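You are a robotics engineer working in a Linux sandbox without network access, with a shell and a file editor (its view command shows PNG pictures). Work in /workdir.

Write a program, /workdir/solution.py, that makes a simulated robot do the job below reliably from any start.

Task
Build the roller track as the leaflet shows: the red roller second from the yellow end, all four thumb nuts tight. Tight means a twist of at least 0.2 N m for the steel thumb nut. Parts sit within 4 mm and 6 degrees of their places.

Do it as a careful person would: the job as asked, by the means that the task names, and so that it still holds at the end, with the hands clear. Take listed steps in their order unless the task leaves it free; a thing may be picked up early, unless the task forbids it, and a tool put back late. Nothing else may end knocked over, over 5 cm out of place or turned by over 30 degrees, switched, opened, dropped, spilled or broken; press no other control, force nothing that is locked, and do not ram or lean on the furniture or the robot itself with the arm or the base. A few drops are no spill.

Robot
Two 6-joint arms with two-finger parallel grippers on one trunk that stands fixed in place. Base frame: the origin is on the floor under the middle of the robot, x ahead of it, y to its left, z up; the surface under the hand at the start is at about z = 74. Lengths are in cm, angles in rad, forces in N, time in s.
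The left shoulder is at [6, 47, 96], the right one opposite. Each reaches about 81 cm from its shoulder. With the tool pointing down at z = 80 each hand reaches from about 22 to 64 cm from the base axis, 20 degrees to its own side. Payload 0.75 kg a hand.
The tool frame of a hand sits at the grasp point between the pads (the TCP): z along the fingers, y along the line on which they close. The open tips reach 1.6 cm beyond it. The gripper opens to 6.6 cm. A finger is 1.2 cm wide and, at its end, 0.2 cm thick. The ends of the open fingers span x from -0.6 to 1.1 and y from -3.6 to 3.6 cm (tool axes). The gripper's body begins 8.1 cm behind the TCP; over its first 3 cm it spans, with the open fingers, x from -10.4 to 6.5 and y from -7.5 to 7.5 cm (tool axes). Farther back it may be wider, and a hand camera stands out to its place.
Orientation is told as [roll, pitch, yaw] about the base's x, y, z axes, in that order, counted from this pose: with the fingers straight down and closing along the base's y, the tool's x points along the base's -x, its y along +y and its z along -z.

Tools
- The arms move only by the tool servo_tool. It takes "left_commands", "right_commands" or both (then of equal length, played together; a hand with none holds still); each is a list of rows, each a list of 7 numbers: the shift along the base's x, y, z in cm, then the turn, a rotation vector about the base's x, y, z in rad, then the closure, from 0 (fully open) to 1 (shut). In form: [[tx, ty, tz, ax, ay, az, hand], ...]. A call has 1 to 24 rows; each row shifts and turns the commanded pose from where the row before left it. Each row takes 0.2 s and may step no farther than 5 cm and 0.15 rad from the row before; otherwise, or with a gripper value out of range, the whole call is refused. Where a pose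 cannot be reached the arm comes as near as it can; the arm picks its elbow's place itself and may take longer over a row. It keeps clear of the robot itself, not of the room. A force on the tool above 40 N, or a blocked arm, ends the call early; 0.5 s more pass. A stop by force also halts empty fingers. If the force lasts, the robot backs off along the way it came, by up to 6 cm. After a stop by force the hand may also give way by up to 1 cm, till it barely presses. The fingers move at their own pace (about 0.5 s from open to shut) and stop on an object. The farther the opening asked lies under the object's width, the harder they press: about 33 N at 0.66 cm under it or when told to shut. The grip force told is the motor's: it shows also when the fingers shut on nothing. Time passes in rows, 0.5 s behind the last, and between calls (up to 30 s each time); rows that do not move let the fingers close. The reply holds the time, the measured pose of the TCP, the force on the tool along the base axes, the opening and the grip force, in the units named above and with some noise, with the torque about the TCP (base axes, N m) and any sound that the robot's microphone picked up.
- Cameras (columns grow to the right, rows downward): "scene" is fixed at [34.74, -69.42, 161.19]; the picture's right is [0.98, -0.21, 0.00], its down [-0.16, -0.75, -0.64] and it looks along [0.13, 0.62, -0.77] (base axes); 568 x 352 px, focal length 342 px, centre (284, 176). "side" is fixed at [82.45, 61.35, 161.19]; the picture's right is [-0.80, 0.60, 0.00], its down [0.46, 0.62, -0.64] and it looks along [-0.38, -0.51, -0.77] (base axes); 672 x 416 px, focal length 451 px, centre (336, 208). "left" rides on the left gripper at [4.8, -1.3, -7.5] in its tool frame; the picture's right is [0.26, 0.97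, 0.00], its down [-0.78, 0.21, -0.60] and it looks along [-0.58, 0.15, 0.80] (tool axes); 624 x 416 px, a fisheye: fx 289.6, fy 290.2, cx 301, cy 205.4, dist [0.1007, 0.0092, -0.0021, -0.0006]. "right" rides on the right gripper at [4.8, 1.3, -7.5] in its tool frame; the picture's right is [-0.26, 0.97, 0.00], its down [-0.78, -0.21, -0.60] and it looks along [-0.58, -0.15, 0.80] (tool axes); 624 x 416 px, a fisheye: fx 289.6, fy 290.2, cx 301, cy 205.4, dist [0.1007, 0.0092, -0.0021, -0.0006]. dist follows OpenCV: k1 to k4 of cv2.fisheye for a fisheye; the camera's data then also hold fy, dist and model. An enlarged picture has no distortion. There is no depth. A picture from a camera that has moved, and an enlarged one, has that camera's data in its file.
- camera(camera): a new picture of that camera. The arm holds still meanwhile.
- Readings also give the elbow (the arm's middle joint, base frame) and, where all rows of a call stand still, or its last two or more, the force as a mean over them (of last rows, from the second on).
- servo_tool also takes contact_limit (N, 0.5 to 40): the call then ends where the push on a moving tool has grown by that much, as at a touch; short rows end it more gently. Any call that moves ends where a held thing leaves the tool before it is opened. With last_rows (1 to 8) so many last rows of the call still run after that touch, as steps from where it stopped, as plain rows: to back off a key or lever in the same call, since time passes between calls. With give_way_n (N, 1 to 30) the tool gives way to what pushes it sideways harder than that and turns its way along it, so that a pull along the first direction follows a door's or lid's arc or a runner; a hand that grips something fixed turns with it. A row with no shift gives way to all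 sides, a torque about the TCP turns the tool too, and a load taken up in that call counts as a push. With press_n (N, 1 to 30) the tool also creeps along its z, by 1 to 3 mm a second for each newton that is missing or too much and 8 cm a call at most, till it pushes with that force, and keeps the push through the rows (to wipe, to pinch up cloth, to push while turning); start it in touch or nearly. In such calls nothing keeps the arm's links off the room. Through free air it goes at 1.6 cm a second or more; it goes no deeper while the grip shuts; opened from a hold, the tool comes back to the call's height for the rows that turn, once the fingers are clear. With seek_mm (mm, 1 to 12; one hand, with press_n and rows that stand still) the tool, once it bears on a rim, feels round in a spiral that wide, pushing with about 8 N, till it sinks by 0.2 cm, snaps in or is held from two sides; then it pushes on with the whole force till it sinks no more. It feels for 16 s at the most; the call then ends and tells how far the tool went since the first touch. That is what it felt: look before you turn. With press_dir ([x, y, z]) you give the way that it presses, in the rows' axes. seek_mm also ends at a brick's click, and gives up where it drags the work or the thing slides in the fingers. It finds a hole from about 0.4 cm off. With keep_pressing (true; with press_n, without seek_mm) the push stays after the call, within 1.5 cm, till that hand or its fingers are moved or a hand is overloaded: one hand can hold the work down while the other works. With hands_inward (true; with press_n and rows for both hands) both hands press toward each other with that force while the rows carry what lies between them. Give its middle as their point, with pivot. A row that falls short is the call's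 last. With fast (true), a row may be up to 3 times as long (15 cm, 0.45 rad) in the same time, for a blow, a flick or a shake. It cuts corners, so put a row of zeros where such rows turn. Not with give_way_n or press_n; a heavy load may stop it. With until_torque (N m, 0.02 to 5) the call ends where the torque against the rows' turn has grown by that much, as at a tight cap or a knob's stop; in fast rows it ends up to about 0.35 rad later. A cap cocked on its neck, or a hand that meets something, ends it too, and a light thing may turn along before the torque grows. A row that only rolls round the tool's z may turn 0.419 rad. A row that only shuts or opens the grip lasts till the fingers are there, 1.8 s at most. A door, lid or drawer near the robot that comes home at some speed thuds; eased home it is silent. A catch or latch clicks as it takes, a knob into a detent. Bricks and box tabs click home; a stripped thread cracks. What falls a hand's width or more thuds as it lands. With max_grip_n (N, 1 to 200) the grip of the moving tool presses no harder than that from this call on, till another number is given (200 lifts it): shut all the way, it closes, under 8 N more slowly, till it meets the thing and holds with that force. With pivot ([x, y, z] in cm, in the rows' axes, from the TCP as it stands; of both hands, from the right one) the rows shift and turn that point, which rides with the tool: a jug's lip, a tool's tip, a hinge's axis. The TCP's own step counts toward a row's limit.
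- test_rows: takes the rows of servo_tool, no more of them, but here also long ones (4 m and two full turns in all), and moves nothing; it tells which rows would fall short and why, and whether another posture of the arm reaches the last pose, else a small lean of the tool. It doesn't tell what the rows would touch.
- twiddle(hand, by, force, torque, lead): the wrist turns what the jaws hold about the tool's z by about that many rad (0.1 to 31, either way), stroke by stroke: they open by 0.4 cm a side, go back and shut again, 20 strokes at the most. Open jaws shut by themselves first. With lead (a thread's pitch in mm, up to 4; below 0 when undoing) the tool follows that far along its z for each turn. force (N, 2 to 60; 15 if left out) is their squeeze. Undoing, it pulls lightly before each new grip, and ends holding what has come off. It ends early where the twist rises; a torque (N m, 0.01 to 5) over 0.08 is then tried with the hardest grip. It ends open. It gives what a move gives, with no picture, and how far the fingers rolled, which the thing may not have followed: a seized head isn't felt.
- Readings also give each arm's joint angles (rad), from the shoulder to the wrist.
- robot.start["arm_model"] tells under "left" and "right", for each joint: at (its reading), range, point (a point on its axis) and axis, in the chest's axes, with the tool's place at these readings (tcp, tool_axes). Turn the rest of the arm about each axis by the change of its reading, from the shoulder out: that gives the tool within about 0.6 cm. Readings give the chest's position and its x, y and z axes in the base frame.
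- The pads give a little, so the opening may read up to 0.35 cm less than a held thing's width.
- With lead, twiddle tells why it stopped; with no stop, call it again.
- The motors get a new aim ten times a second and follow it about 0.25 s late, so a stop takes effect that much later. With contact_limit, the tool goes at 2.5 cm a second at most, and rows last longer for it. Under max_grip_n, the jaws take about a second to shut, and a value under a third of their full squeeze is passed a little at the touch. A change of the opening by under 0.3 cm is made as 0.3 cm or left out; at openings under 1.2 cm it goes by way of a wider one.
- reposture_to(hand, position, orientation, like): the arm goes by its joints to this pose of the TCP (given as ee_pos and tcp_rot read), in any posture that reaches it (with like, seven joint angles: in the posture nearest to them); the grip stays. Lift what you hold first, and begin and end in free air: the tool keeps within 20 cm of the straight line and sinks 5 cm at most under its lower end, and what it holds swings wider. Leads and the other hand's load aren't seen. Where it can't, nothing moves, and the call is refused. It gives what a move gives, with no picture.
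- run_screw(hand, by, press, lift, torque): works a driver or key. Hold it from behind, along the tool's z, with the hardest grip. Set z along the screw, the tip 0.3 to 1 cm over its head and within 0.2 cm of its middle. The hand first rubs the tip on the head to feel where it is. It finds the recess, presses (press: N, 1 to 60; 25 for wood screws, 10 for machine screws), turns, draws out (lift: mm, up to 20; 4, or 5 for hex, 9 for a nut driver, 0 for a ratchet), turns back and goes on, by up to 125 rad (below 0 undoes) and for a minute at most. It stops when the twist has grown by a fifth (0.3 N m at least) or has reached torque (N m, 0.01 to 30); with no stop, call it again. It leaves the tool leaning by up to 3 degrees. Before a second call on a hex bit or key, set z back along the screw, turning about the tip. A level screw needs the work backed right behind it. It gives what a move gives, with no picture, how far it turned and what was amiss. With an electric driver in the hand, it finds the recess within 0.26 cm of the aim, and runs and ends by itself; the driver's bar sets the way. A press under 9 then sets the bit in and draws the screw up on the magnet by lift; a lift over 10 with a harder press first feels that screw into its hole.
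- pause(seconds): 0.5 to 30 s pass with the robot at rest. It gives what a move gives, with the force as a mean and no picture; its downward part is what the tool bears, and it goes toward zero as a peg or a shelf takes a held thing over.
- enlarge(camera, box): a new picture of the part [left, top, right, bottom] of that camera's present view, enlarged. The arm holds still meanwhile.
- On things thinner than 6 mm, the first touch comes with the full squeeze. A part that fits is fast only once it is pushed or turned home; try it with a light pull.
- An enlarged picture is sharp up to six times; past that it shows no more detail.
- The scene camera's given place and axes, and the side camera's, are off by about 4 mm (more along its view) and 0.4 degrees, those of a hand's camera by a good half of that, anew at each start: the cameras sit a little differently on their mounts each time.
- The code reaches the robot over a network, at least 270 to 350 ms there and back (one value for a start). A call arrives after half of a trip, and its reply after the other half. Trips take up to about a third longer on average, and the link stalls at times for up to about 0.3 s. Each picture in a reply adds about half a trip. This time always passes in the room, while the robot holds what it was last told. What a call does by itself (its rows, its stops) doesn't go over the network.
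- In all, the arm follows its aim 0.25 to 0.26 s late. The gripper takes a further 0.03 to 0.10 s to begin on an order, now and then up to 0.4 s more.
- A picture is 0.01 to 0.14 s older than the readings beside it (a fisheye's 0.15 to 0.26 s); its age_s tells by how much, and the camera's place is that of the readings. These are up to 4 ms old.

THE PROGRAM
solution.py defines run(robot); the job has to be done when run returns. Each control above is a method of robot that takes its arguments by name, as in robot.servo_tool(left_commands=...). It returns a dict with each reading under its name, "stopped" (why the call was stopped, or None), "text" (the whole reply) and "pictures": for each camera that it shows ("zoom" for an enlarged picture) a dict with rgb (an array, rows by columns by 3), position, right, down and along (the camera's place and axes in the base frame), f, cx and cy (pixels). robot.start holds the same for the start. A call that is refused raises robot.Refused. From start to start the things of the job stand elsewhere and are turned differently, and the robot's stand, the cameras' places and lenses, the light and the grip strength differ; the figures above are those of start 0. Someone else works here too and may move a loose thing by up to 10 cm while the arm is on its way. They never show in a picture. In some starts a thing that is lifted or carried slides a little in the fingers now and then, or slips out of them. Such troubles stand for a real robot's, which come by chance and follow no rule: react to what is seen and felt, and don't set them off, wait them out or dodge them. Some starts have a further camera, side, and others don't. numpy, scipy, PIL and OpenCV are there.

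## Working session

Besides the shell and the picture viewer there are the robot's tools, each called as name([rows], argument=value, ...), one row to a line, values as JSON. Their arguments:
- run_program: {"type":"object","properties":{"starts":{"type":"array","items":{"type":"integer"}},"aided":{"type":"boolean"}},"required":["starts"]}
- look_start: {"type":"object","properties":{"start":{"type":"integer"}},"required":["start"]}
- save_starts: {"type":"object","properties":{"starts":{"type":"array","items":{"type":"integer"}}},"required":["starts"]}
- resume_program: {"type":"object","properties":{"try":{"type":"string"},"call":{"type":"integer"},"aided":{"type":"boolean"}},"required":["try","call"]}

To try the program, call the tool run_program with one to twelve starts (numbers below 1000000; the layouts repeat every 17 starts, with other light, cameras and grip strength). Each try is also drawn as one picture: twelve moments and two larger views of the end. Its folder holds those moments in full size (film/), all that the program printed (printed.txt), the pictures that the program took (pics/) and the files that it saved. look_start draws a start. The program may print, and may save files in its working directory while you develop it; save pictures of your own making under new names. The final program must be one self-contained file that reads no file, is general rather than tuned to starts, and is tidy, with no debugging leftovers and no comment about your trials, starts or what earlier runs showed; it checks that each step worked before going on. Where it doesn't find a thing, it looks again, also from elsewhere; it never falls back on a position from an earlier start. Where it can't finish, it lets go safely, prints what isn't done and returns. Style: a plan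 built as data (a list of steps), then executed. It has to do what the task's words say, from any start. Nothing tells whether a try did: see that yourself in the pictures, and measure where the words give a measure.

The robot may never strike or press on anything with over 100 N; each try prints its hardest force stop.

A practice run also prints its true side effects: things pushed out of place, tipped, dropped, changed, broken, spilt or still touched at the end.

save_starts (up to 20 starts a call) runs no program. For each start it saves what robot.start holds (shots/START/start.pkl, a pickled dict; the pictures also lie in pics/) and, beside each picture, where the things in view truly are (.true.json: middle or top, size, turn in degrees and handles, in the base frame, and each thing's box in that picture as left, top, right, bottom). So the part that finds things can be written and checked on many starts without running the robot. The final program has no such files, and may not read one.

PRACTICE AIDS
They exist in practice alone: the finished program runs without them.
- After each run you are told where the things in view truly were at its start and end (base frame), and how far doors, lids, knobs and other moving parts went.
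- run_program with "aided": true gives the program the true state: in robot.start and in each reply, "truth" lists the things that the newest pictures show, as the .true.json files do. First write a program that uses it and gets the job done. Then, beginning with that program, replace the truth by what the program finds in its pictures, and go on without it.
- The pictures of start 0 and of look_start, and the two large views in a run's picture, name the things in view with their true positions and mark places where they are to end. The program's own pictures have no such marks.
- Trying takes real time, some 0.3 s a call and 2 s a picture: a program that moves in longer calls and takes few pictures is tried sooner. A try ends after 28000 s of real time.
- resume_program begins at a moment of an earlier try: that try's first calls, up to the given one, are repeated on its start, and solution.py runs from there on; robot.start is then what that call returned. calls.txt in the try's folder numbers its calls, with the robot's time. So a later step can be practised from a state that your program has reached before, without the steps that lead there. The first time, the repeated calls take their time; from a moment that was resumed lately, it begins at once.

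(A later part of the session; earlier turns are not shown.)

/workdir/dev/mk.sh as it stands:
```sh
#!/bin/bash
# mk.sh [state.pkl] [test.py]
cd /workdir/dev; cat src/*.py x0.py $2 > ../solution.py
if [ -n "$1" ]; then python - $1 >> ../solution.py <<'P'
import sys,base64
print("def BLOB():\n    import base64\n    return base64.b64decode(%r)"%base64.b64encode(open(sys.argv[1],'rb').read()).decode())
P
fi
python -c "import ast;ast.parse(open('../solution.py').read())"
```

```bash
cd /workdir/runs; for d in 021_*; do echo == $d; grep -E "TROUBLE" $d/report.txt | cut -c1-190 | head -14; tail -n 3 $d/printed.txt | cut -c1-200; done
```

```text
== 021_start307
 188  333.6 TROUBLE lay each thumb nut ready the thumb nut is not seen in the hand
 241  427.7 TROUBLE lay each thumb nut ready the thumb nut is not seen in the hand
 292  518.5 TROUBLE lay each thumb nut ready the thumb nut is not seen in the hand
 385  677.0 TROUBLE lay each thumb nut ready the thumb nut is not seen in the hand
 796 1369.5 TROUBLE mount thumb nut 1 the thumb nut does not go in
 861 1466.0 TROUBLE mount thumb nut 1 the thumb nut is not seen in the hand
 925 1565.2 TROUBLE tighten thumb nut 1 a call was refused: the rows must be a list of 1 to 24 entries
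 958 1614.5 TROUBLE tighten thumb nut 1 a call was refused: the rows must be a list of 1 to 24 entries
 991 1663.7 TROUBLE tighten thumb nut 1 a call was refused: the rows must be a list of 1 to 24 entries
1024 1713.8 TROUBLE tighten thumb nut 1 a call was refused: the rows must be a list of 1 to 24 entries
1057 1763.4 TROUBLE tighten thumb nut 1 a call was refused: the rows must be a list of 1 to 24 entries
tighten thumb nut 1: a call was refused: the rows must be a list of 1 to 24 entries
Not done: tighten thumb nut 1; mount thumb nut 2; tighten thumb nut 2; mount thumb nut 3; tighten thumb nut 3; mount thumb nut 4; tighten thumb nut 4; check the track
end real 2630 cpu 118 calls 1058
== 021_start308
 194  331.1 TROUBLE lay each thumb nut ready a move was stopped: stopped in row 11 (left hand): the held thing left the tool; the commanded pose is now the measured one
 263  442.0 TROUBLE lay each plain roller ready the plain roller cannot be brought within reach
 293  483.6 TROUBLE lay each plain roller ready the plain roller cannot be brought within reach
 320  527.6 TROUBLE lay each plain roller ready the plain roller cannot be brought within reach
 347  571.9 TROUBLE lay each plain roller ready the plain roller cannot be brought within reach
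 399  653.3 TROUBLE lay each plain roller ready the plain roller cannot be brought within reach
lay each plain roller ready: the plain roller cannot be brought within reach
Not done: find a way for the frame; lay each rail ready; lay each end stop ready; lay each entry block ready; lay each thumb nut ready; lay each red roller ready; lay each plain roller ready; draw the
end real 1028 cpu 90 calls 399
== 021_start309
 172  309.7 TROUBLE lay each thumb nut ready a move was stopped: stopped in row 7 (right hand): the held thing left the tool; the commanded pose is now the measured one
 378  651.7 TROUBLE mount plain roller 3 a move was stopped: stopped in row 5 (right hand): the held thing left the tool; the commanded pose is now the measured one
 624 1052.3 TROUBLE mount thumb nut 1 the thumb nut is not seen in the hand
 627 1060.2 TROUBLE free the hands the thumb nut is not seen in the hand
free the hands: the thumb nut is not seen in the hand
The roller track is built, and its four thumb nuts are tight.
end real 3021 cpu 96 calls 1016
== 021_start310
  37   68.4 TROUBLE find a way for the frame there is no room to draw the frame nearer
  65  111.6 TROUBLE find a way for the frame there is no room to draw the frame nearer
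 306  501.7 TROUBLE draw the frame nearer not found: end stop
 358  586.0 TROUBLE find the frame and the parts not found: end stop
 410  668.0 TROUBLE find the frame and the parts not found: end stop
 462  750.3 TROUBLE find the frame and the parts not found: end stop
 514  835.4 TROUBLE find the frame and the parts not found: end stop
 566  921.3 TROUBLE find the frame and the parts not found: end stop
find the frame and the parts: not found: end stop
Not done: find a way for the frame; lay each rail ready; lay each end stop ready; lay each entry block ready; lay each thumb nut ready; lay each red roller ready; lay each plain roller ready; draw the
end real 1496 cpu 153 calls 566
== 021_start311
 694 1246.6 TROUBLE mount thumb nut 3 the thumb nut is not seen in the hand
 696 1251.2 TROUBLE free the hands the thumb nut is not seen in the hand
 831 1549.9 TROUBLE mount thumb nut 3 the thumb nut does not go in
 834 1557.8 TROUBLE free the hands a move was stopped: stopped in row 5 (right hand): the force on the tool passed its limit at 48 N (the readings are from after the stop); the commanded pos
 961 1820.3 TROUBLE mount thumb nut 4 the frame is not where it was
mount thumb nut 4: the frame is not where it was
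The roller track is built, and its four thumb nuts are tight.
end real 3393 cpu 91 calls 1117
== 021_start312
 189  333.6 TROUBLE lay each thumb nut ready the thumb nut is not seen in the hand
 770 1432.7 TROUBLE mount thumb nut 3 the thumb nut does not go in
 828 1523.1 TROUBLE mount thumb nut 3 a move was stopped: stopped in row 12 (right hand): the held thing left the tool; the commanded pose is now the measured one
 866 1580.7 TROUBLE mount thumb nut 3 a move was stopped: stopped in row 11 (right hand): the held thing left the tool; the commanded pose is now the measured one
 904 1638.8 TROUBLE mount thumb nut 3 a move was stopped: stopped in row 12 (right hand): the held thing left the tool; the commanded pose is now the measured one
 942 1696.7 TROUBLE mount thumb nut 3 a move was stopped: stopped in row 11 (right hand): the force on the tool passed its limit at 40 N (the readings are from after the stop); the commanded
mount thumb nut 3: a move was stopped: stopped in row 11 (right hand): the force on the tool passed its limit at 40 N (the readings are from after the stop); the commanded pose is now the measured one
Not done: mount thumb nut 3; tighten thumb nut 3; mount thumb nut 4; tighten thumb nut 4; check the track
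end real 2615 cpu 77 calls 945
== 021_start313
 181  319.0 TROUBLE lay each plain roller ready the plain roller cannot be brought within reach
 486  818.5 TROUBLE mount rail 1 a move was stopped: stopped in row 6 (right hand): the force on the tool passed its limit at 40 N (the readings are from after the stop); the commanded pose 
 597  991.5 TROUBLE mount thumb nut 1 the thumb nut is not seen in the hand
 599  996.8 TROUBLE free the hands the thumb nut is not seen in the hand
 974 1781.7 TROUBLE mount thumb nut 4 the thumb nut is not seen in the hand
 976 1786.6 TROUBLE free the hands the thumb nut is not seen in the hand
free the hands: the thumb nut is not seen in the hand
The roller track is built, and its four thumb nuts are tight.
end real 3606 cpu 107 calls 1243
== 021_start314
 628 1089.6 TROUBLE mount thumb nut 2 the thumb nut does not go in
 679 1159.7 TROUBLE mount thumb nut 2 the thumb nut is not where it was
 682 1163.8 TROUBLE find the frame and the parts a call was refused: it found no way there; nothing moved
 685 1167.5 TROUBLE find the frame and the parts a call was refused: it found no way there; nothing moved
 741 1249.5 TROUBLE tighten thumb nut 2 a call was refused: the rows must be a list of 1 to 24 entries
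 774 1297.5 TROUBLE tighten thumb nut 2 a call was refused: the rows must be a list of 1 to 24 entries
 807 1345.3 TROUBLE tighten thumb nut 2 a call was refused: the rows must be a list of 1 to 24 entries
 840 1393.0 TROUBLE tighten thumb nut 2 a call was refused: the rows must be a list of 1 to 24 entries
 873 1440.0 TROUBLE tighten thumb nut 2 a call was refused: the rows must be a list of 1 to 24 entries
tighten thumb nut 2: a call was refused: the rows must be a list of 1 to 24 entries
Not done: tighten thumb nut 2; mount thumb nut 3; tighten thumb nut 3; mount thumb nut 4; tighten thumb nut 4; check the track
end real 2266 cpu 74 calls 874
== 021_start315
  62  131.2 TROUBLE lay each rail ready something is in the way of the rail
  70  147.0 TROUBLE free the hands a move was stopped: stopped in row 1 (right hand): the force on the tool passed its limit at 40 N (the readings are from after the stop); the commanded pos
 130  248.9 TROUBLE lay each rail ready a move was stopped: stopped in row 13 (left hand): the held thing left the tool; the commanded pose is now the measured one
 673 1181.9 TROUBLE mount thumb nut 2 the frame is not where it was
 674 1184.3 TROUBLE free the hands a move was stopped: stopped in row 4 (left hand): the force on the tool passed its limit at 40 N (the readings are from after the stop); the commanded pose
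 713 1241.6 TROUBLE mount thumb nut 2 the frame is not where it was
 714 1244.3 TROUBLE free the hands a move was stopped: stopped in row 3 (left hand): the held thing left the tool; the commanded pose is now the measured one
 755 1302.9 TROUBLE mount thumb nut 2 the frame is not where it was
 756 1305.7 TROUBLE free the hands a move was stopped: stopped in row 3 (left hand): the held thing left the tool; the commanded pose is now the measured one
 797 1363.8 TROUBLE mount thumb nut 2 the frame is not where it was
 798 1366.6 TROUBLE free the hands a move was stopped: stopped in row 3 (left hand): the held thing left the tool; the commanded pose is now the measured one
 838 1422.6 TROUBLE mount thumb nut 2 a move was stopped: stopped in row 6 (left hand): the held thing left the tool; the commanded pose is now the measured one
mount thumb nut 2: a move was stopped: stopped in row 6 (left hand): the held thing left the tool; the commanded pose is now the measured one
Not done: mount thumb nut 2; tighten thumb nut 2; mount thumb nut 3; tighten thumb nut 3; mount thumb nut 4; tighten thumb nut 4; check the track
end real 2224 cpu 85 calls 841
== 021_start316
 262  470.0 TROUBLE mount plain roller 2 a move was stopped: stopped in row 9 (right hand): the held thing left the tool; the commanded pose is now the measured one
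 537  927.9 TROUBLE mount thumb nut 1 the thumb nut is not seen in the hand
 539  933.8 TROUBLE free the hands the thumb nut is not seen in the hand
 877 1680.5 TROUBLE mount thumb nut 4 the thumb nut is not seen in the hand
 880 1689.8 TROUBLE free the hands the thumb nut is not seen in the hand
1102 2179.2 TROUBLE check the track the entry block is not in its place
1174 2309.9 TROUBLE mount entry block 1 the grip on the entry block failed
1249 2442.4 TROUBLE mount entry block 1 the grip on the entry block failed
1315 2559.2 TROUBLE mount entry block 1 the entry block is not where it was
1389 2692.3 TROUBLE mount entry block 1 the grip on the entry block failed
1455 2808.7 TROUBLE mount entry block 1 the entry block is not where it was
mount entry block 1: the entry block is not where it was
Not done: mount entry block 1; check the track
end real 4167 cpu 166 calls 1458
== 021_start317
  48   94.3 TROUBLE lay each rail ready a move was stopped: stopped in row 7 (right hand): the held thing left the tool; the commanded pose is now the measured one
 101  197.0 TROUBLE lay each rail ready something is in the way of the rail
 228  403.4 TROUBLE lay each thumb nut ready a move was stopped: stopped in row 7 (right hand): the held thing left the tool; the commanded pose is now the measured one
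 847 1530.3 TROUBLE mount thumb nut 3 the thumb nut is not seen in the hand
 849 1535.0 TROUBLE free the hands the thumb nut is not seen in the hand
 888 1594.0 TROUBLE mount thumb nut 3 a move was stopped: stopped in row 6 (right hand): the held thing left the tool; the commanded pose is now the measured one
 956 1727.6 TROUBLE mount thumb nut 3 the thumb nut does not go in
 961 1738.0 TROUBLE free the hands something is in the way of the thumb nut
1094 2031.8 TROUBLE mount thumb nut 3 a move was stopped: stopped in row 4 (right hand): the force on the tool passed its limit at 46 N (the readings are from after the stop); the commanded 
mount thumb nut 3: a move was stopped: stopped in row 4 (right hand): the force on the tool passed its limit at 46 N (the readings are from after the stop); the commanded pose is now the measured one
The roller track is built, and its four thumb nuts are tight.
end real 3956 cpu 126 calls 1292
== 021_start318
 526  901.5 TROUBLE mount thumb nut 1 the thumb nut does not go in
 536  917.6 TROUBLE free the hands something is in the way of the thumb nut
 539  922.8 TROUBLE free the hands a move was stopped: stopped in row 10 (left hand): the force on the tool passed its limit at 40 N (the readings are from after the stop); the commanded pos
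 794 1635.0 TROUBLE tighten thumb nut 1 the thumb nut does not get tight
1027 2336.0 TROUBLE tighten thumb nut 1 the thumb nut does not get tight
1260 3034.6 TROUBLE tighten thumb nut 1 the thumb nut does not get tight
1500 3723.2 TROUBLE tighten thumb nut 1 the thumb nut does not get tight
1747 4409.5 TROUBLE tighten thumb nut 1 the thumb nut does not get tight
tighten thumb nut 1: the thumb nut does not get tight
Not done: tighten thumb nut 1; mount thumb nut 2; tighten thumb nut 2; mount thumb nut 3; tighten thumb nut 3; mount thumb nut 4; tighten thumb nut 4; check the track
end real 6081 cpu 74 calls 1750
```

```bash
cd /workdir/dev; ./mk.sh; mkdir -p old/src5; cp src/* old/src5/
```

```text
(no output)
```

run_program(starts=[404,405,406,407,408,409,410,411,412,413,414,415], aided=true)

```text
start 404: the program ran to its end; ended at 1553 s after 817 calls; force stops 0; side effects: none; picture: runs/022_start404/film.png
truly, at the start (base frame, cm): track frame middle [58.7, 5.3, 78.0], turned -97.0 degrees; plain roller middle [50.4, 40.9, 76.1], turned -87.0 degrees; plain roller middle [50.7, 34.9, 76.1], turned -87.0 degrees; plain roller middle [53.3, -19.1, 76.1], turned -85.0 degrees; plain roller middle [53.8, -25.0, 76.1], turned -85.0 degrees; brake roller middle [51.0, 28.9, 76.1], turned -87.0 degrees; plain roller middle [54.3, -31.0, 76.1], turned -85.0 degrees; guide rail middle [31.2, 8.3, 75.1], turned -92.0 degrees; guide rail middle [38.7, 7.3, 75.1], turned -96.0 degrees; end stop middle [34.4, 34.5, 76.3], turned 46.0 degrees; entry block middle [68.2, 40.6, 75.3], turned -55.0 degrees; steel thumb nut middle [37.5, -13.8, 74.7], turned 36.0 degrees; steel thumb nut middle [33.1, -22.1, 74.7], turned 52.0 degrees; steel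 thumb nut middle [40.6, -23.3, 74.7], turned -158.0 degrees; steel thumb nut middle [53.3, -39.0, 74.7], turned 150.0 degrees; roller rest middle [53.8, -25.0, 74.5], turned -85.0 degrees
truly, at the end (base frame, cm): track frame middle [38.7, 2.0, 78.0], turned -90.0 degrees; plain roller middle [38.7, 14.5, 78.2], turned -90.0 degrees; plain roller middle [38.8, 9.5, 78.2], turned -90.0 degrees; plain roller middle [38.9, 4.6, 78.2], turned -90.0 degrees; plain roller middle [38.9, -0.4, 78.2], turned -90.0 degrees; brake roller middle [38.7, -5.5, 78.2], turned -90.0 degrees; plain roller middle [38.7, -10.4, 78.2], turned -90.0 degrees; guide rail middle [47.4, 2.1, 79.9], turned -90.0 degrees; guide rail middle [30.0, 1.9, 79.9], turned -90.0 degrees; end stop middle [38.7, -13.8, 79.3], turned -90.0 degrees; entry block middle [38.7, 17.8, 78.3], turned -90.0 degrees; steel thumb nut middle [30.0, 12.0, 81.7], turned -74.0 degrees; steel thumb nut middle [47.4, 12.0, 81.7], turned 65.0 degrees; steel thumb nut middle [30.0, -8.0, 81.7], turned -149.0 degrees; steel thumb nut middle [47.4, -8.0, 81.7], turned 177.0 degrees; roller rest middle [50.7, 34.8, 74.5], turned -87.0 degrees
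The roller track is built, and its four thumb nuts are tight.
end real 2318 cpu 66 calls 817

start 405: the program ran to its end; ended at 1629 s after 862 calls; force stops 0; side effects: none; picture: runs/022_start405/film.png
truly, at the start (base frame, cm): track frame middle [59.4, 7.3, 78.0], turned -89.0 degrees; plain roller middle [61.2, 52.3, 75.5], turned -102.0 degrees; plain roller middle [57.2, 36.0, 76.1], turned -93.0 degrees; plain roller middle [58.4, -15.2, 76.1], turned -93.0 degrees; plain roller middle [58.0, -21.2, 76.1], turned -93.0 degrees; brake roller middle [56.9, 30.1, 76.1], turned -93.0 degrees; plain roller middle [57.7, -27.2, 76.1], turned -93.0 degrees; guide rail middle [33.8, 4.0, 75.1], turned -90.0 degrees; guide rail middle [44.6, 4.2, 75.1], turned -95.0 degrees; end stop middle [40.4, 33.2, 76.3], turned 174.0 degrees; entry block middle [32.9, 40.8, 75.3], turned -24.0 degrees; steel thumb nut middle [34.3, -20.9, 74.7], turned 169.0 degrees; steel thumb nut middle [47.1, -33.6, 74.7], turned -50.0 degrees; steel thumb nut middle [43.8, -22.4, 74.7], turned -30.0 degrees; steel thumb nut middle [57.9, -37.0, 74.7], turned -167.0 degrees; roller rest middle [58.0, -21.2, 74.5], turned -93.0 degrees
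truly, at the end (base frame, cm): track frame middle [37.9, 0.4, 78.0], turned -89.0 degrees; plain roller middle [37.8, 12.9, 78.2], turned -89.0 degrees; plain roller middle [38.0, 7.9, 78.2], turned -89.0 degrees; plain roller middle [37.8, 2.9, 78.2], turned -89.0 degrees; plain roller middle [38.0, -2.0, 78.2], turned -89.0 degrees; brake roller middle [38.1, -7.1, 78.2], turned -89.0 degrees; plain roller middle [38.2, -12.0, 78.2], turned -89.0 degrees; guide rail middle [46.5, 0.7, 79.9], turned -89.0 degrees; guide rail middle [29.2, 0.3, 79.9], turned -89.0 degrees; end stop middle [38.2, -15.3, 79.3], turned 91.0 degrees; entry block middle [37.7, 16.2, 78.3], turned -89.0 degrees; steel thumb nut middle [29.0, 10.3, 81.7], turned 147.0 degrees; steel thumb nut middle [46.8, -9.4, 81.7], turned -86.0 degrees; steel thumb nut middle [46.4, 10.6, 81.7], turned -48.0 degrees; steel thumb nut middle [29.4, -9.7, 81.7], turned 172.0 degrees; roller rest middle [57.2, 36.0, 74.5], turned -93.0 degrees
lay each thumb nut ready: the thumb nut is not where it was
The roller track is built, and its four thumb nuts are tight.
end real 2350 cpu 80 calls 862

start 406: the program ran to its end; ended at 1531 s after 817 calls; force stops 0; side effects: none; picture: runs/022_start406/film.png
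truly, at the start (base frame, cm): track frame middle [51.0, 0.0, 78.0], turned -92.0 degrees; plain roller middle [54.7, 39.6, 76.1], turned -105.0 degrees; plain roller middle [53.2, 33.8, 76.1], turned -105.0 degrees; plain roller middle [55.6, -23.3, 76.1], turned -91.0 degrees; plain roller middle [55.5, -29.3, 76.1], turned -91.0 degrees; brake roller middle [51.6, 28.0, 76.1], turned -105.0 degrees; plain roller middle [55.4, -35.3, 76.1], turned -91.0 degrees; guide rail middle [29.1, 1.9, 75.1], turned -90.0 degrees; guide rail middle [35.6, 2.5, 75.1], turned -93.0 degrees; end stop middle [33.8, 44.5, 76.3], turned 28.0 degrees; entry block middle [35.6, 29.1, 75.3], turned 164.0 degrees; steel thumb nut middle [32.4, -26.7, 74.7], turned 127.0 degrees; steel thumb nut middle [44.5, -46.4, 74.7], turned 106.0 degrees; steel thumb nut middle [37.2, -19.4, 74.7], turned -77.0 degrees; steel thumb nut middle [40.2, -30.0, 74.7], turned -122.0 degrees; roller rest middle [55.5, -29.3, 74.5], turned -91.0 degrees
truly, at the end (base frame, cm): track frame middle [33.8, 0.5, 78.0], turned -89.0 degrees; plain roller middle [33.6, 12.9, 78.2], turned -89.0 degrees; plain roller middle [33.8, 7.9, 78.2], turned -89.0 degrees; plain roller middle [33.8, 2.9, 78.2], turned -89.0 degrees; plain roller middle [33.8, -2.0, 78.2], turned -89.0 degrees; brake roller middle [34.1, -7.1, 78.2], turned -89.0 degrees; plain roller middle [34.0, -12.0, 78.2], turned -90.0 degrees; guide rail middle [25.2, 0.3, 79.9], turned -90.0 degrees; guide rail middle [42.6, 0.4, 79.9], turned -89.0 degrees; end stop middle [34.0, -15.3, 79.3], turned -90.0 degrees; entry block middle [33.7, 16.2, 78.3], turned -89.0 degrees; steel thumb nut middle [42.4, 10.5, 81.7], turned 140.0 degrees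; steel thumb nut middle [42.6, -9.5, 81.7], turned 55.0 degrees; steel thumb nut middle [25.0, 10.4, 81.7], turned -83.0 degrees; steel thumb nut middle [25.2, -9.6, 81.7], turned -117.0 degrees; roller rest middle [53.2, 33.9, 74.5], turned -105.0 degrees
The roller track is built, and its four thumb nuts are tight.
end real 2211 cpu 67 calls 817

start 407: the program ran to its end; ended at 1758 s after 906 calls; force stops 0; side effects: none; picture: runs/022_start407/film.png
truly, at the start (base frame, cm): track frame middle [52.6, 2.0, 78.0], turned -87.0 degrees; plain roller middle [53.7, 37.0, 76.1], turned -101.0 degrees; plain roller middle [52.6, 31.1, 76.1], turned -101.0 degrees; plain roller middle [57.7, -28.3, 76.1], turned -129.0 degrees; plain roller middle [53.9, -33.0, 76.1], turned -129.0 degrees; brake roller middle [51.5, 25.3, 76.1], turned -101.0 degrees; plain roller middle [50.1, -37.7, 76.1], turned -129.0 degrees; guide rail middle [30.4, 4.5, 75.1], turned -90.0 degrees; guide rail middle [34.5, -11.0, 75.1], turned -91.0 degrees; end stop middle [37.5, 35.6, 76.3], turned 178.0 degrees; entry block middle [31.2, 34.2, 75.3], turned -14.0 degrees; steel thumb nut middle [34.5, -32.8, 74.7], turned -25.0 degrees; steel thumb nut middle [28.0, -30.4, 74.7], turned 85.0 degrees; steel thumb nut middle [28.2, -20.5, 74.7], turned -16.0 degrees; steel thumb nut middle [34.5, -42.4, 74.7], turned 148.0 degrees; roller rest middle [53.9, -33.0, 74.5], turned -129.0 degrees
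truly, at the end (base frame, cm): track frame middle [33.9, -0.3, 78.0], turned -91.0 degrees; plain roller middle [34.2, 12.2, 78.2], turned -91.0 degrees; plain roller middle [34.0, 7.2, 78.2], turned -91.0 degrees; plain roller middle [34.0, 2.3, 78.2], turned -91.0 degrees; plain roller middle [33.8, -2.7, 78.2], turned -91.0 degrees; brake roller middle [33.5, -7.8, 78.2], turned -91.0 degrees; plain roller middle [33.6, -12.7, 78.2], turned -91.0 degrees; guide rail middle [42.5, -0.5, 79.9], turned -91.0 degrees; guide rail middle [25.3, -0.1, 79.9], turned -91.0 degrees; end stop middle [33.5, -16.1, 79.3], turned 89.0 degrees; entry block middle [34.2, 15.5, 78.3], turned 89.0 degrees; steel thumb nut middle [42.4, -10.4, 81.7], turned -49.0 degrees; steel thumb nut middle [25.4, 9.9, 81.7], turned 90.0 degrees; steel thumb nut middle [42.8, 9.6, 81.7], turned -6.0 degrees; steel thumb nut middle [25.0, -10.1, 81.7], turned 150.0 degrees; roller rest middle [52.6, 31.2, 74.5], turned -101.0 degrees
The roller track is built, and its four thumb nuts are tight.
end real 2608 cpu 70 calls 906

start 408: the program ran to its end; ended at 2101 s after 1134 calls; force stops 0; side effects: none; picture: runs/022_start408/film.png
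truly, at the start (base frame, cm): track frame middle [54.4, 0.7, 78.0], turned -87.0 degrees; plain roller middle [64.3, 37.8, 76.1], turned -127.0 degrees; plain roller middle [60.7, 33.0, 76.1], turned -127.0 degrees; plain roller middle [60.6, -27.1, 76.1], turned -71.0 degrees; plain roller middle [62.5, -32.8, 76.1], turned -71.0 degrees; brake roller middle [57.1, 28.2, 76.1], turned -127.0 degrees; plain roller middle [64.5, -38.4, 76.1], turned -71.0 degrees; guide rail middle [32.0, -0.6, 75.1], turned -88.0 degrees; guide rail middle [36.8, 0.8, 75.1], turned -89.0 degrees; end stop middle [40.1, 38.7, 76.3], turned -91.0 degrees; entry block middle [36.1, 28.8, 75.3], turned -135.0 degrees; steel thumb nut middle [35.3, -27.3, 74.7], turned 8.0 degrees; steel thumb nut middle [45.9, -25.2, 74.7], turned 80.0 degrees; steel thumb nut middle [35.3, -22.5, 74.7], turned 21.0 degrees; steel thumb nut middle [32.9, -40.5, 74.7], turned -155.0 degrees
truly, at the end (base frame, cm): track frame middle [39.1, 0.5, 78.0], turned -90.0 degrees; plain roller middle [39.2, 12.9, 78.2], turned -90.0 degrees; plain roller middle [39.0, 7.9, 78.2], turned -90.0 degrees; plain roller middle [39.1, 3.0, 78.2], turned -90.0 degrees; plain roller middle [39.2, -2.0, 78.2], turned -90.0 degrees; brake roller middle [39.2, -7.1, 78.2], turned -90.0 degrees; plain roller middle [39.1, -12.0, 78.2], turned -90.0 degrees; guide rail middle [30.4, 0.5, 79.9], turned -90.0 degrees; guide rail middle [47.8, 0.6, 79.9], turned -90.0 degrees; end stop middle [39.2, -15.3, 79.3], turned 90.0 degrees; entry block middle [39.1, 16.2, 78.3], turned 90.0 degrees; steel thumb nut middle [47.8, -9.5, 81.7], turned 19.0 degrees; steel thumb nut middle [47.7, 10.5, 81.7], turned 99.0 degrees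; steel thumb nut middle [30.3, 10.4, 81.7], turned 27.0 degrees; steel thumb nut middle [30.4, -9.6, 81.7], turned -125.0 degrees; roller rest middle [60.7, 33.0, 74.5], turned -127.0 degrees
mount entry block 1: a move was stopped: stopped in row 9 (left hand): the held thing left the tool; the commanded pose is now the measured one
mount entry block 1: the entry block is not where it was
mount rail 2: a move was stopped: stopped in row 8 (left hand): the held thing left the tool; the commanded pose is now the measured one
mount thumb nut 4: a move was stopped: stopped in row 6 (right hand): the held thing left the tool; the commanded pose is now the measured one
The roller track is built, and its four thumb nuts are tight.
end real 3154 cpu 115 calls 1134

start 409: the program ran to its end; ended at 1555 s after 800 calls; force stops 0; side effects: none; picture: runs/022_start409/film.png
truly, at the start (base frame, cm): track frame middle [59.6, -2.6, 78.0], turned -86.0 degrees; plain roller middle [58.6, 33.8, 76.1], turned -93.0 degrees; plain roller middle [58.3, 27.8, 76.1], turned -93.0 degrees; plain roller middle [51.0, -29.6, 76.1], turned -83.0 degrees; plain roller middle [51.8, -35.6, 76.1], turned -83.0 degrees; brake roller middle [57.9, 21.9, 76.1], turned -93.0 degrees; plain roller middle [52.5, -41.5, 76.1], turned -83.0 degrees; guide rail middle [34.8, -6.0, 75.1], turned 94.0 degrees; guide rail middle [40.0, -4.0, 75.1], turned -90.0 degrees; end stop middle [36.2, 17.2, 76.3], turned 87.0 degrees; entry block middle [37.0, 28.5, 75.3], turned -39.0 degrees; steel thumb nut middle [39.1, -32.6, 74.7], turned -38.0 degrees; steel thumb nut middle [39.8, -40.0, 74.7], turned -12.0 degrees; steel thumb nut middle [45.6, -19.0, 74.7], turned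 -77.0 degrees; steel thumb nut middle [55.6, -53.3, 74.7], turned 140.0 degrees; roller rest middle [51.8, -35.6, 74.5], turned -83.0 degrees
truly, at the end (base frame, cm): track frame middle [38.7, -0.2, 78.0], turned -90.0 degrees; plain roller middle [38.9, 12.3, 78.2], turned -90.0 degrees; plain roller middle [38.5, 7.4, 78.2], turned -90.0 degrees; plain roller middle [38.9, 2.4, 78.2], turned -90.0 degrees; plain roller middle [38.9, -2.6, 78.2], turned -90.0 degrees; brake roller middle [38.8, -7.7, 78.2], turned -90.0 degrees; plain roller middle [38.9, -12.6, 78.2], turned -90.0 degrees; guide rail middle [47.4, -0.3, 79.9], turned 90.0 degrees; guide rail middle [30.0, -0.2, 79.9], turned -90.0 degrees; end stop middle [38.8, -16.0, 79.3], turned -90.0 degrees; entry block middle [38.8, 15.6, 78.3], turned -90.0 degrees; steel thumb nut middle [30.0, 9.8, 81.7], turned -35.0 degrees; steel thumb nut middle [47.4, -10.2, 81.7], turned -7.0 degrees; steel thumb nut middle [47.4, 9.8, 81.7], turned -66.0 degrees; steel thumb nut middle [30.0, -10.2, 81.7], turned 178.0 degrees; roller rest middle [51.7, -35.6, 74.5], turned -83.0 degrees
The roller track is built, and its four thumb nuts are tight.
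end real 2489 cpu 67 calls 800

start 410: the program ran to its end; ended at 1671 s after 871 calls; force stops 0; side effects: none; picture: runs/022_start410/film.png
truly, at the start (base frame, cm): track frame middle [49.4, 11.1, 78.0], turned -94.0 degrees; plain roller middle [56.0, 59.5, 75.5], turned 106.0 degrees; plain roller middle [52.6, 41.9, 76.1], turned -88.0 degrees; plain roller middle [51.1, -14.9, 76.1], turned -83.0 degrees; plain roller middle [51.8, -20.9, 76.1], turned -83.0 degrees; brake roller middle [52.8, 35.9, 76.1], turned -88.0 degrees; plain roller middle [52.6, -26.8, 76.1], turned -83.0 degrees; guide rail middle [31.1, 13.2, 75.1], turned -89.0 degrees; guide rail middle [35.0, 11.0, 75.1], turned -90.0 degrees; end stop middle [37.9, 39.8, 76.3], turned 144.0 degrees; entry block middle [29.5, 43.7, 75.3], turned 6.0 degrees; steel thumb nut middle [26.6, 1.2, 74.7], turned -9.0 degrees; steel thumb nut middle [51.0, -34.0, 74.7], turned 86.0 degrees; steel thumb nut middle [38.4, -14.6, 74.7], turned 21.0 degrees; steel thumb nut middle [38.9, -19.8, 74.7], turned -31.0 degrees; roller rest middle [51.8, -20.9, 74.5], turned -83.0 degrees
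truly, at the end (base frame, cm): track frame middle [33.7, -0.1, 78.0], turned -90.0 degrees; plain roller middle [33.9, 12.4, 78.2], turned -90.0 degrees; plain roller middle [33.7, 7.4, 78.2], turned -90.0 degrees; plain roller middle [33.7, -12.6, 78.2], turned -90.0 degrees; plain roller middle [33.7, 2.4, 78.2], turned -90.0 degrees; brake roller middle [33.7, -7.6, 78.2], turned -90.0 degrees; plain roller middle [33.8, -2.6, 78.2], turned -90.0 degrees; guide rail middle [25.0, -0.1, 79.9], turned -90.0 degrees; guide rail middle [42.3, -0.2, 79.9], turned -90.0 degrees; end stop middle [33.6, -15.9, 79.3], turned -90.0 degrees; entry block middle [33.8, 15.7, 78.3], turned 90.0 degrees; steel thumb nut middle [42.4, 9.9, 81.7], turned 0.0 degrees; steel thumb nut middle [42.3, -10.1, 81.7], turned 79.0 degrees; steel thumb nut middle [25.0, 9.9, 81.7], turned -5.0 degrees; steel thumb nut middle [24.9, -10.1, 81.7], turned -85.0 degrees; roller rest middle [52.6, 41.9, 74.5], turned -88.0 degrees
The roller track is built, and its four thumb nuts are tight.
end real 2372 cpu 95 calls 871

start 411: the program ran to its end; ended at 1586 s after 881 calls; force stops 0; side effects: none; picture: runs/022_start411/film.png
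truly, at the start (base frame, cm): track frame middle [52.4, 2.9, 78.0], turned 87.0 degrees; plain roller middle [55.9, 44.2, 75.5], turned -98.0 degrees; plain roller middle [49.2, 30.8, 76.1], turned -91.0 degrees; plain roller middle [55.4, -23.2, 76.1], turned -108.0 degrees; plain roller middle [53.5, -28.9, 76.1], turned -108.0 degrees; brake roller middle [49.1, 24.8, 76.1], turned -91.0 degrees; plain roller middle [51.7, -34.6, 76.1], turned -108.0 degrees; guide rail middle [27.5, 1.9, 75.1], turned -91.0 degrees; guide rail middle [34.4, 2.6, 75.1], turned -86.0 degrees; end stop middle [36.0, 27.5, 76.3], turned -8.0 degrees; entry block middle [28.8, 33.5, 75.3], turned 15.0 degrees; steel thumb nut middle [38.3, -27.4, 74.7], turned 64.0 degrees; steel thumb nut middle [31.0, -37.4, 74.7], turned -32.0 degrees; steel thumb nut middle [32.2, -21.1, 74.7], turned 178.0 degrees; steel thumb nut middle [53.3, -43.8, 74.7], turned -54.0 degrees; roller rest middle [53.5, -28.9, 74.5], turned -108.0 degrees
truly, at the end (base frame, cm): track frame middle [34.0, -0.2, 78.0], turned 89.0 degrees; plain roller middle [34.1, 12.3, 78.2], turned -91.0 degrees; plain roller middle [34.0, 2.3, 78.2], turned -91.0 degrees; plain roller middle [34.1, -2.7, 78.2], turned -91.0 degrees; plain roller middle [33.9, -7.7, 78.2], turned -91.0 degrees; brake roller middle [34.2, 7.3, 78.2], turned -91.0 degrees; plain roller middle [34.0, -12.7, 78.2], turned -91.0 degrees; guide rail middle [25.4, 0.0, 79.9], turned -91.0 degrees; guide rail middle [42.7, -0.2, 79.9], turned -91.0 degrees; end stop middle [34.3, 15.5, 79.3], turned 89.0 degrees; entry block middle [33.9, -15.9, 78.3], turned -91.0 degrees; steel thumb nut middle [42.9, 9.7, 81.7], turned 70.0 degrees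; steel thumb nut middle [25.2, -10.1, 81.7], turned -60.0 degrees; steel thumb nut middle [25.5, 9.9, 81.7], turned 153.0 degrees; steel thumb nut middle [42.6, -10.3, 81.7], turned -17.0 degrees; roller rest middle [49.2, 30.8, 74.5], turned -91.0 degrees
lay each rail ready: the rail is not where it was
mount thumb nut 4: the thumb nut is not where it was
The roller track is built, and its four thumb nuts are tight.
end real 2349 cpu 84 calls 881

start 412: the program ran to its end; ended at 1761 s after 907 calls; force stops 0; side effects: none; picture: runs/022_start412/film.png
truly, at the start (base frame, cm): track frame middle [53.7, 11.3, 78.0], turned -88.0 degrees; plain roller middle [54.4, 46.3, 76.1], turned -87.0 degrees; plain roller middle [54.7, 40.4, 76.1], turned -87.0 degrees; plain roller middle [63.9, -17.0, 76.1], turned -95.0 degrees; plain roller middle [63.4, -22.9, 76.1], turned -95.0 degrees; brake roller middle [55.0, 34.4, 76.1], turned -87.0 degrees; plain roller middle [62.9, -28.9, 76.1], turned -95.0 degrees; guide rail middle [33.4, 20.4, 75.1], turned -97.0 degrees; guide rail middle [40.4, 3.0, 75.1], turned -90.0 degrees; end stop middle [40.2, 38.5, 76.3], turned 180.0 degrees; entry block middle [59.3, 60.4, 75.3], turned 135.0 degrees; steel thumb nut middle [33.1, -0.2, 74.7], turned -22.0 degrees; steel thumb nut middle [40.1, -18.4, 74.7], turned -18.0 degrees; steel thumb nut middle [34.9, -18.4, 74.7], turned -112.0 degrees; steel thumb nut middle [35.3, -23.8, 74.7], turned 136.0 degrees; roller rest middle [63.4, -22.9, 74.5], turned -95.0 degrees
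truly, at the end (base frame, cm): track frame middle [38.7, 0.2, 78.0], turned -90.0 degrees; plain roller middle [38.7, 12.6, 78.2], turned -90.0 degrees; plain roller middle [38.8, 7.7, 78.2], turned -90.0 degrees; plain roller middle [38.5, 2.6, 78.2], turned -90.0 degrees; plain roller middle [38.8, -2.3, 78.2], turned -90.0 degrees; brake roller middle [38.8, -7.4, 78.2], turned -90.0 degrees; plain roller middle [38.8, -12.3, 78.2], turned -90.0 degrees; guide rail middle [47.5, 0.2, 79.9], turned -90.0 degrees; guide rail middle [30.1, 0.2, 79.9], turned -90.0 degrees; end stop middle [38.9, -15.6, 79.3], turned 90.0 degrees; entry block middle [38.6, 15.9, 78.3], turned 90.0 degrees; steel thumb nut middle [29.9, 10.1, 81.7], turned -47.0 degrees; steel thumb nut middle [47.3, 10.3, 81.7], turned -31.0 degrees; steel thumb nut middle [30.1, -9.9, 81.7], turned -136.0 degrees; steel thumb nut middle [47.5, -9.7, 81.7], turned 99.0 degrees; roller rest middle [54.7, 40.4, 74.5], turned -87.0 degrees
The roller track is built, and its four thumb nuts are tight.
end real 2716 cpu 68 calls 907

start 413: the program ran to its end; ended at 1515 s after 832 calls; force stops 0; side effects: none; picture: runs/022_start413/film.png
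truly, at the start (base frame, cm): track frame middle [53.3, -5.5, 78.0], turned -89.0 degrees; plain roller middle [48.1, 44.3, 75.5], turned 10.0 degrees; plain roller middle [56.7, 22.5, 76.1], turned -87.0 degrees; plain roller middle [59.5, -29.3, 76.1], turned -109.0 degrees; plain roller middle [57.5, -35.0, 76.1], turned -109.0 degrees; brake roller middle [57.0, 16.6, 76.1], turned -87.0 degrees; plain roller middle [55.5, -40.7, 76.1], turned -109.0 degrees; guide rail middle [33.8, -1.5, 75.1], turned 88.0 degrees; guide rail middle [39.2, -4.5, 75.1], turned -90.0 degrees; end stop middle [41.5, 21.5, 76.3], turned -164.0 degrees; entry block middle [31.9, 25.2, 75.3], turned 9.0 degrees; steel thumb nut middle [32.2, -22.1, 74.7], turned 10.0 degrees; steel thumb nut middle [31.8, -35.7, 74.7], turned -140.0 degrees; steel thumb nut middle [38.5, -24.7, 74.7], turned 175.0 degrees; steel thumb nut middle [37.5, -33.2, 74.7], turned -66.0 degrees; roller rest middle [57.5, -35.0, 74.5], turned -109.0 degrees
truly, at the end (base frame, cm): track frame middle [37.9, -0.2, 78.0], turned -90.0 degrees; plain roller middle [38.0, 12.3, 78.2], turned 90.0 degrees; plain roller middle [37.9, 7.3, 78.2], turned -90.0 degrees; plain roller middle [37.8, 2.4, 78.2], turned -90.0 degrees; plain roller middle [38.0, -2.6, 78.2], turned -90.0 degrees; brake roller middle [38.0, -7.7, 78.2], turned -91.0 degrees; plain roller middle [37.9, -12.6, 78.2], turned -90.0 degrees; guide rail middle [46.7, -0.3, 79.9], turned 89.0 degrees; guide rail middle [29.3, 0.0, 79.9], turned -91.0 degrees; end stop middle [37.8, -15.9, 79.3], turned 90.0 degrees; entry block middle [38.1, 15.6, 78.3], turned 89.0 degrees; steel thumb nut middle [46.7, 9.8, 81.7], turned 7.0 degrees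; steel thumb nut middle [29.2, -10.1, 81.7], turned -140.0 degrees; steel thumb nut middle [29.3, 9.9, 81.7], turned -163.0 degrees; steel thumb nut middle [46.6, -10.2, 81.7], turned -59.0 degrees; roller rest middle [57.4, -35.1, 74.5], turned -109.0 degrees
The roller track is built, and its four thumb nuts are tight.
end real 2186 cpu 72 calls 832

start 414: the program ran to its end; ended at 1721 s after 922 calls; force stops 0; side effects: none; picture: runs/022_start414/film.png
truly, at the start (base frame, cm): track frame middle [55.1, -3.3, 78.0], turned -81.0 degrees; plain roller middle [48.5, 42.4, 75.5], turned 102.0 degrees; plain roller middle [55.5, 26.0, 76.1], turned -90.0 degrees; plain roller middle [63.2, -27.6, 76.1], turned -81.0 degrees; plain roller middle [64.1, -33.6, 76.1], turned -81.0 degrees; brake roller middle [55.5, 20.0, 76.1], turned -90.0 degrees; plain roller middle [65.1, -39.5, 76.1], turned -81.0 degrees; guide rail middle [31.6, -0.1, 75.1], turned -91.0 degrees; guide rail middle [39.6, -9.9, 75.1], turned -88.0 degrees; end stop middle [43.9, 23.6, 76.3], turned 2.0 degrees; entry block middle [36.7, 26.6, 75.3], turned 148.0 degrees; steel thumb nut middle [38.6, -34.8, 74.7], turned -8.0 degrees; steel thumb nut middle [41.5, -30.5, 74.7], turned -179.0 degrees; steel thumb nut middle [33.1, -27.2, 74.7], turned -151.0 degrees; steel thumb nut middle [49.8, -45.1, 74.7], turned 17.0 degrees; roller rest middle [55.5, 26.0, 74.5], turned -90.0 degrees
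truly, at the end (base frame, cm): track frame middle [38.6, -0.1, 78.0], turned -90.0 degrees; plain roller middle [38.7, 12.4, 78.2], turned 90.0 degrees; plain roller middle [38.5, 7.4, 78.2], turned -90.0 degrees; plain roller middle [38.5, 2.4, 78.2], turned -90.0 degrees; plain roller middle [38.6, -2.6, 78.2], turned -90.0 degrees; brake roller middle [38.7, -7.6, 78.2], turned -90.0 degrees; plain roller middle [38.6, -12.5, 78.2], turned -90.0 degrees; guide rail middle [47.3, -0.2, 79.9], turned -90.0 degrees; guide rail middle [29.9, 0.0, 79.9], turned -90.0 degrees; end stop middle [38.6, -15.8, 79.3], turned -90.0 degrees; entry block middle [38.8, 15.7, 78.3], turned -90.0 degrees; steel thumb nut middle [47.3, -10.1, 81.7], turned -30.0 degrees; steel thumb nut middle [47.4, 9.9, 81.7], turned -126.0 degrees; steel thumb nut middle [30.0, 10.0, 81.7], turned -143.0 degrees; steel thumb nut middle [29.9, -10.0, 81.7], turned 51.0 degrees; roller rest middle [55.5, 25.9, 74.5], turned -90.0 degrees
lay each end stop ready: a move was stopped: stopped in row 11 (left hand): the held thing left the tool; the commanded pose is now the measured one
mount red roller 1: a move was stopped: stopped in row 8 (left hand): the held thing left the tool; the commanded pose is now the measured one
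The roller track is built, and its four thumb nuts are tight.
end real 2546 cpu 87 calls 922

start 415: the program ran to its end; ended at 1614 s after 847 calls; force stops 0; side effects: none; picture: runs/022_start415/film.png
truly, at the start (base frame, cm): track frame middle [54.1, 12.1, 78.0], turned -94.0 degrees; plain roller middle [62.2, 57.2, 75.5], turned -75.0 degrees; plain roller middle [49.4, 40.6, 76.1], turned -84.0 degrees; plain roller middle [58.4, -16.2, 76.1], turned -84.0 degrees; plain roller middle [59.0, -22.2, 76.1], turned -84.0 degrees; brake roller middle [49.9, 34.6, 76.1], turned -84.0 degrees; plain roller middle [59.5, -28.1, 76.1], turned -84.0 degrees; guide rail middle [27.6, 11.1, 75.1], turned -91.0 degrees; guide rail middle [37.2, 8.5, 75.1], turned -96.0 degrees; end stop middle [37.7, 37.5, 76.3], turned -4.0 degrees; entry block middle [29.5, 36.8, 75.3], turned -21.0 degrees; steel thumb nut middle [29.7, -21.6, 74.7], turned 176.0 degrees; steel thumb nut middle [36.2, -35.4, 74.7], turned 63.0 degrees; steel thumb nut middle [26.9, -12.1, 74.7], turned 78.0 degrees; steel thumb nut middle [35.2, -26.1, 74.7], turned 59.0 degrees; roller rest middle [49.4, 40.6, 74.5], turned -84.0 degrees
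truly, at the end (base frame, cm): track frame middle [33.4, 0.0, 78.0], turned -90.0 degrees; plain roller middle [33.4, 12.5, 78.2], turned -90.0 degrees; plain roller middle [33.3, 7.5, 78.2], turned -90.0 degrees; plain roller middle [33.5, 2.6, 78.2], turned -90.0 degrees; plain roller middle [33.4, -2.5, 78.2], turned -90.0 degrees; brake roller middle [33.3, -7.4, 78.2], turned -90.0 degrees; plain roller middle [33.4, -12.5, 78.2], turned -90.0 degrees; guide rail middle [24.6, 0.0, 79.9], turned -89.0 degrees; guide rail middle [42.1, 0.2, 79.9], turned -89.0 degrees; end stop middle [33.5, -15.7, 79.3], turned -90.0 degrees; entry block middle [33.3, 15.8, 78.3], turned -90.0 degrees; steel thumb nut middle [42.0, 10.1, 81.7], turned 176.0 degrees; steel thumb nut middle [42.1, -9.9, 81.7], turned 46.0 degrees; steel thumb nut middle [24.6, 10.0, 81.7], turned 85.0 degrees; steel thumb nut middle [24.7, -10.0, 81.7], turned 66.0 degrees; roller rest middle [49.3, 40.7, 74.5], turned -85.0 degrees
lay each rail ready: the rail is not where it was
The roller track is built, and its four thumb nuts are tight.
end real 2280 cpu 76 calls 847
```

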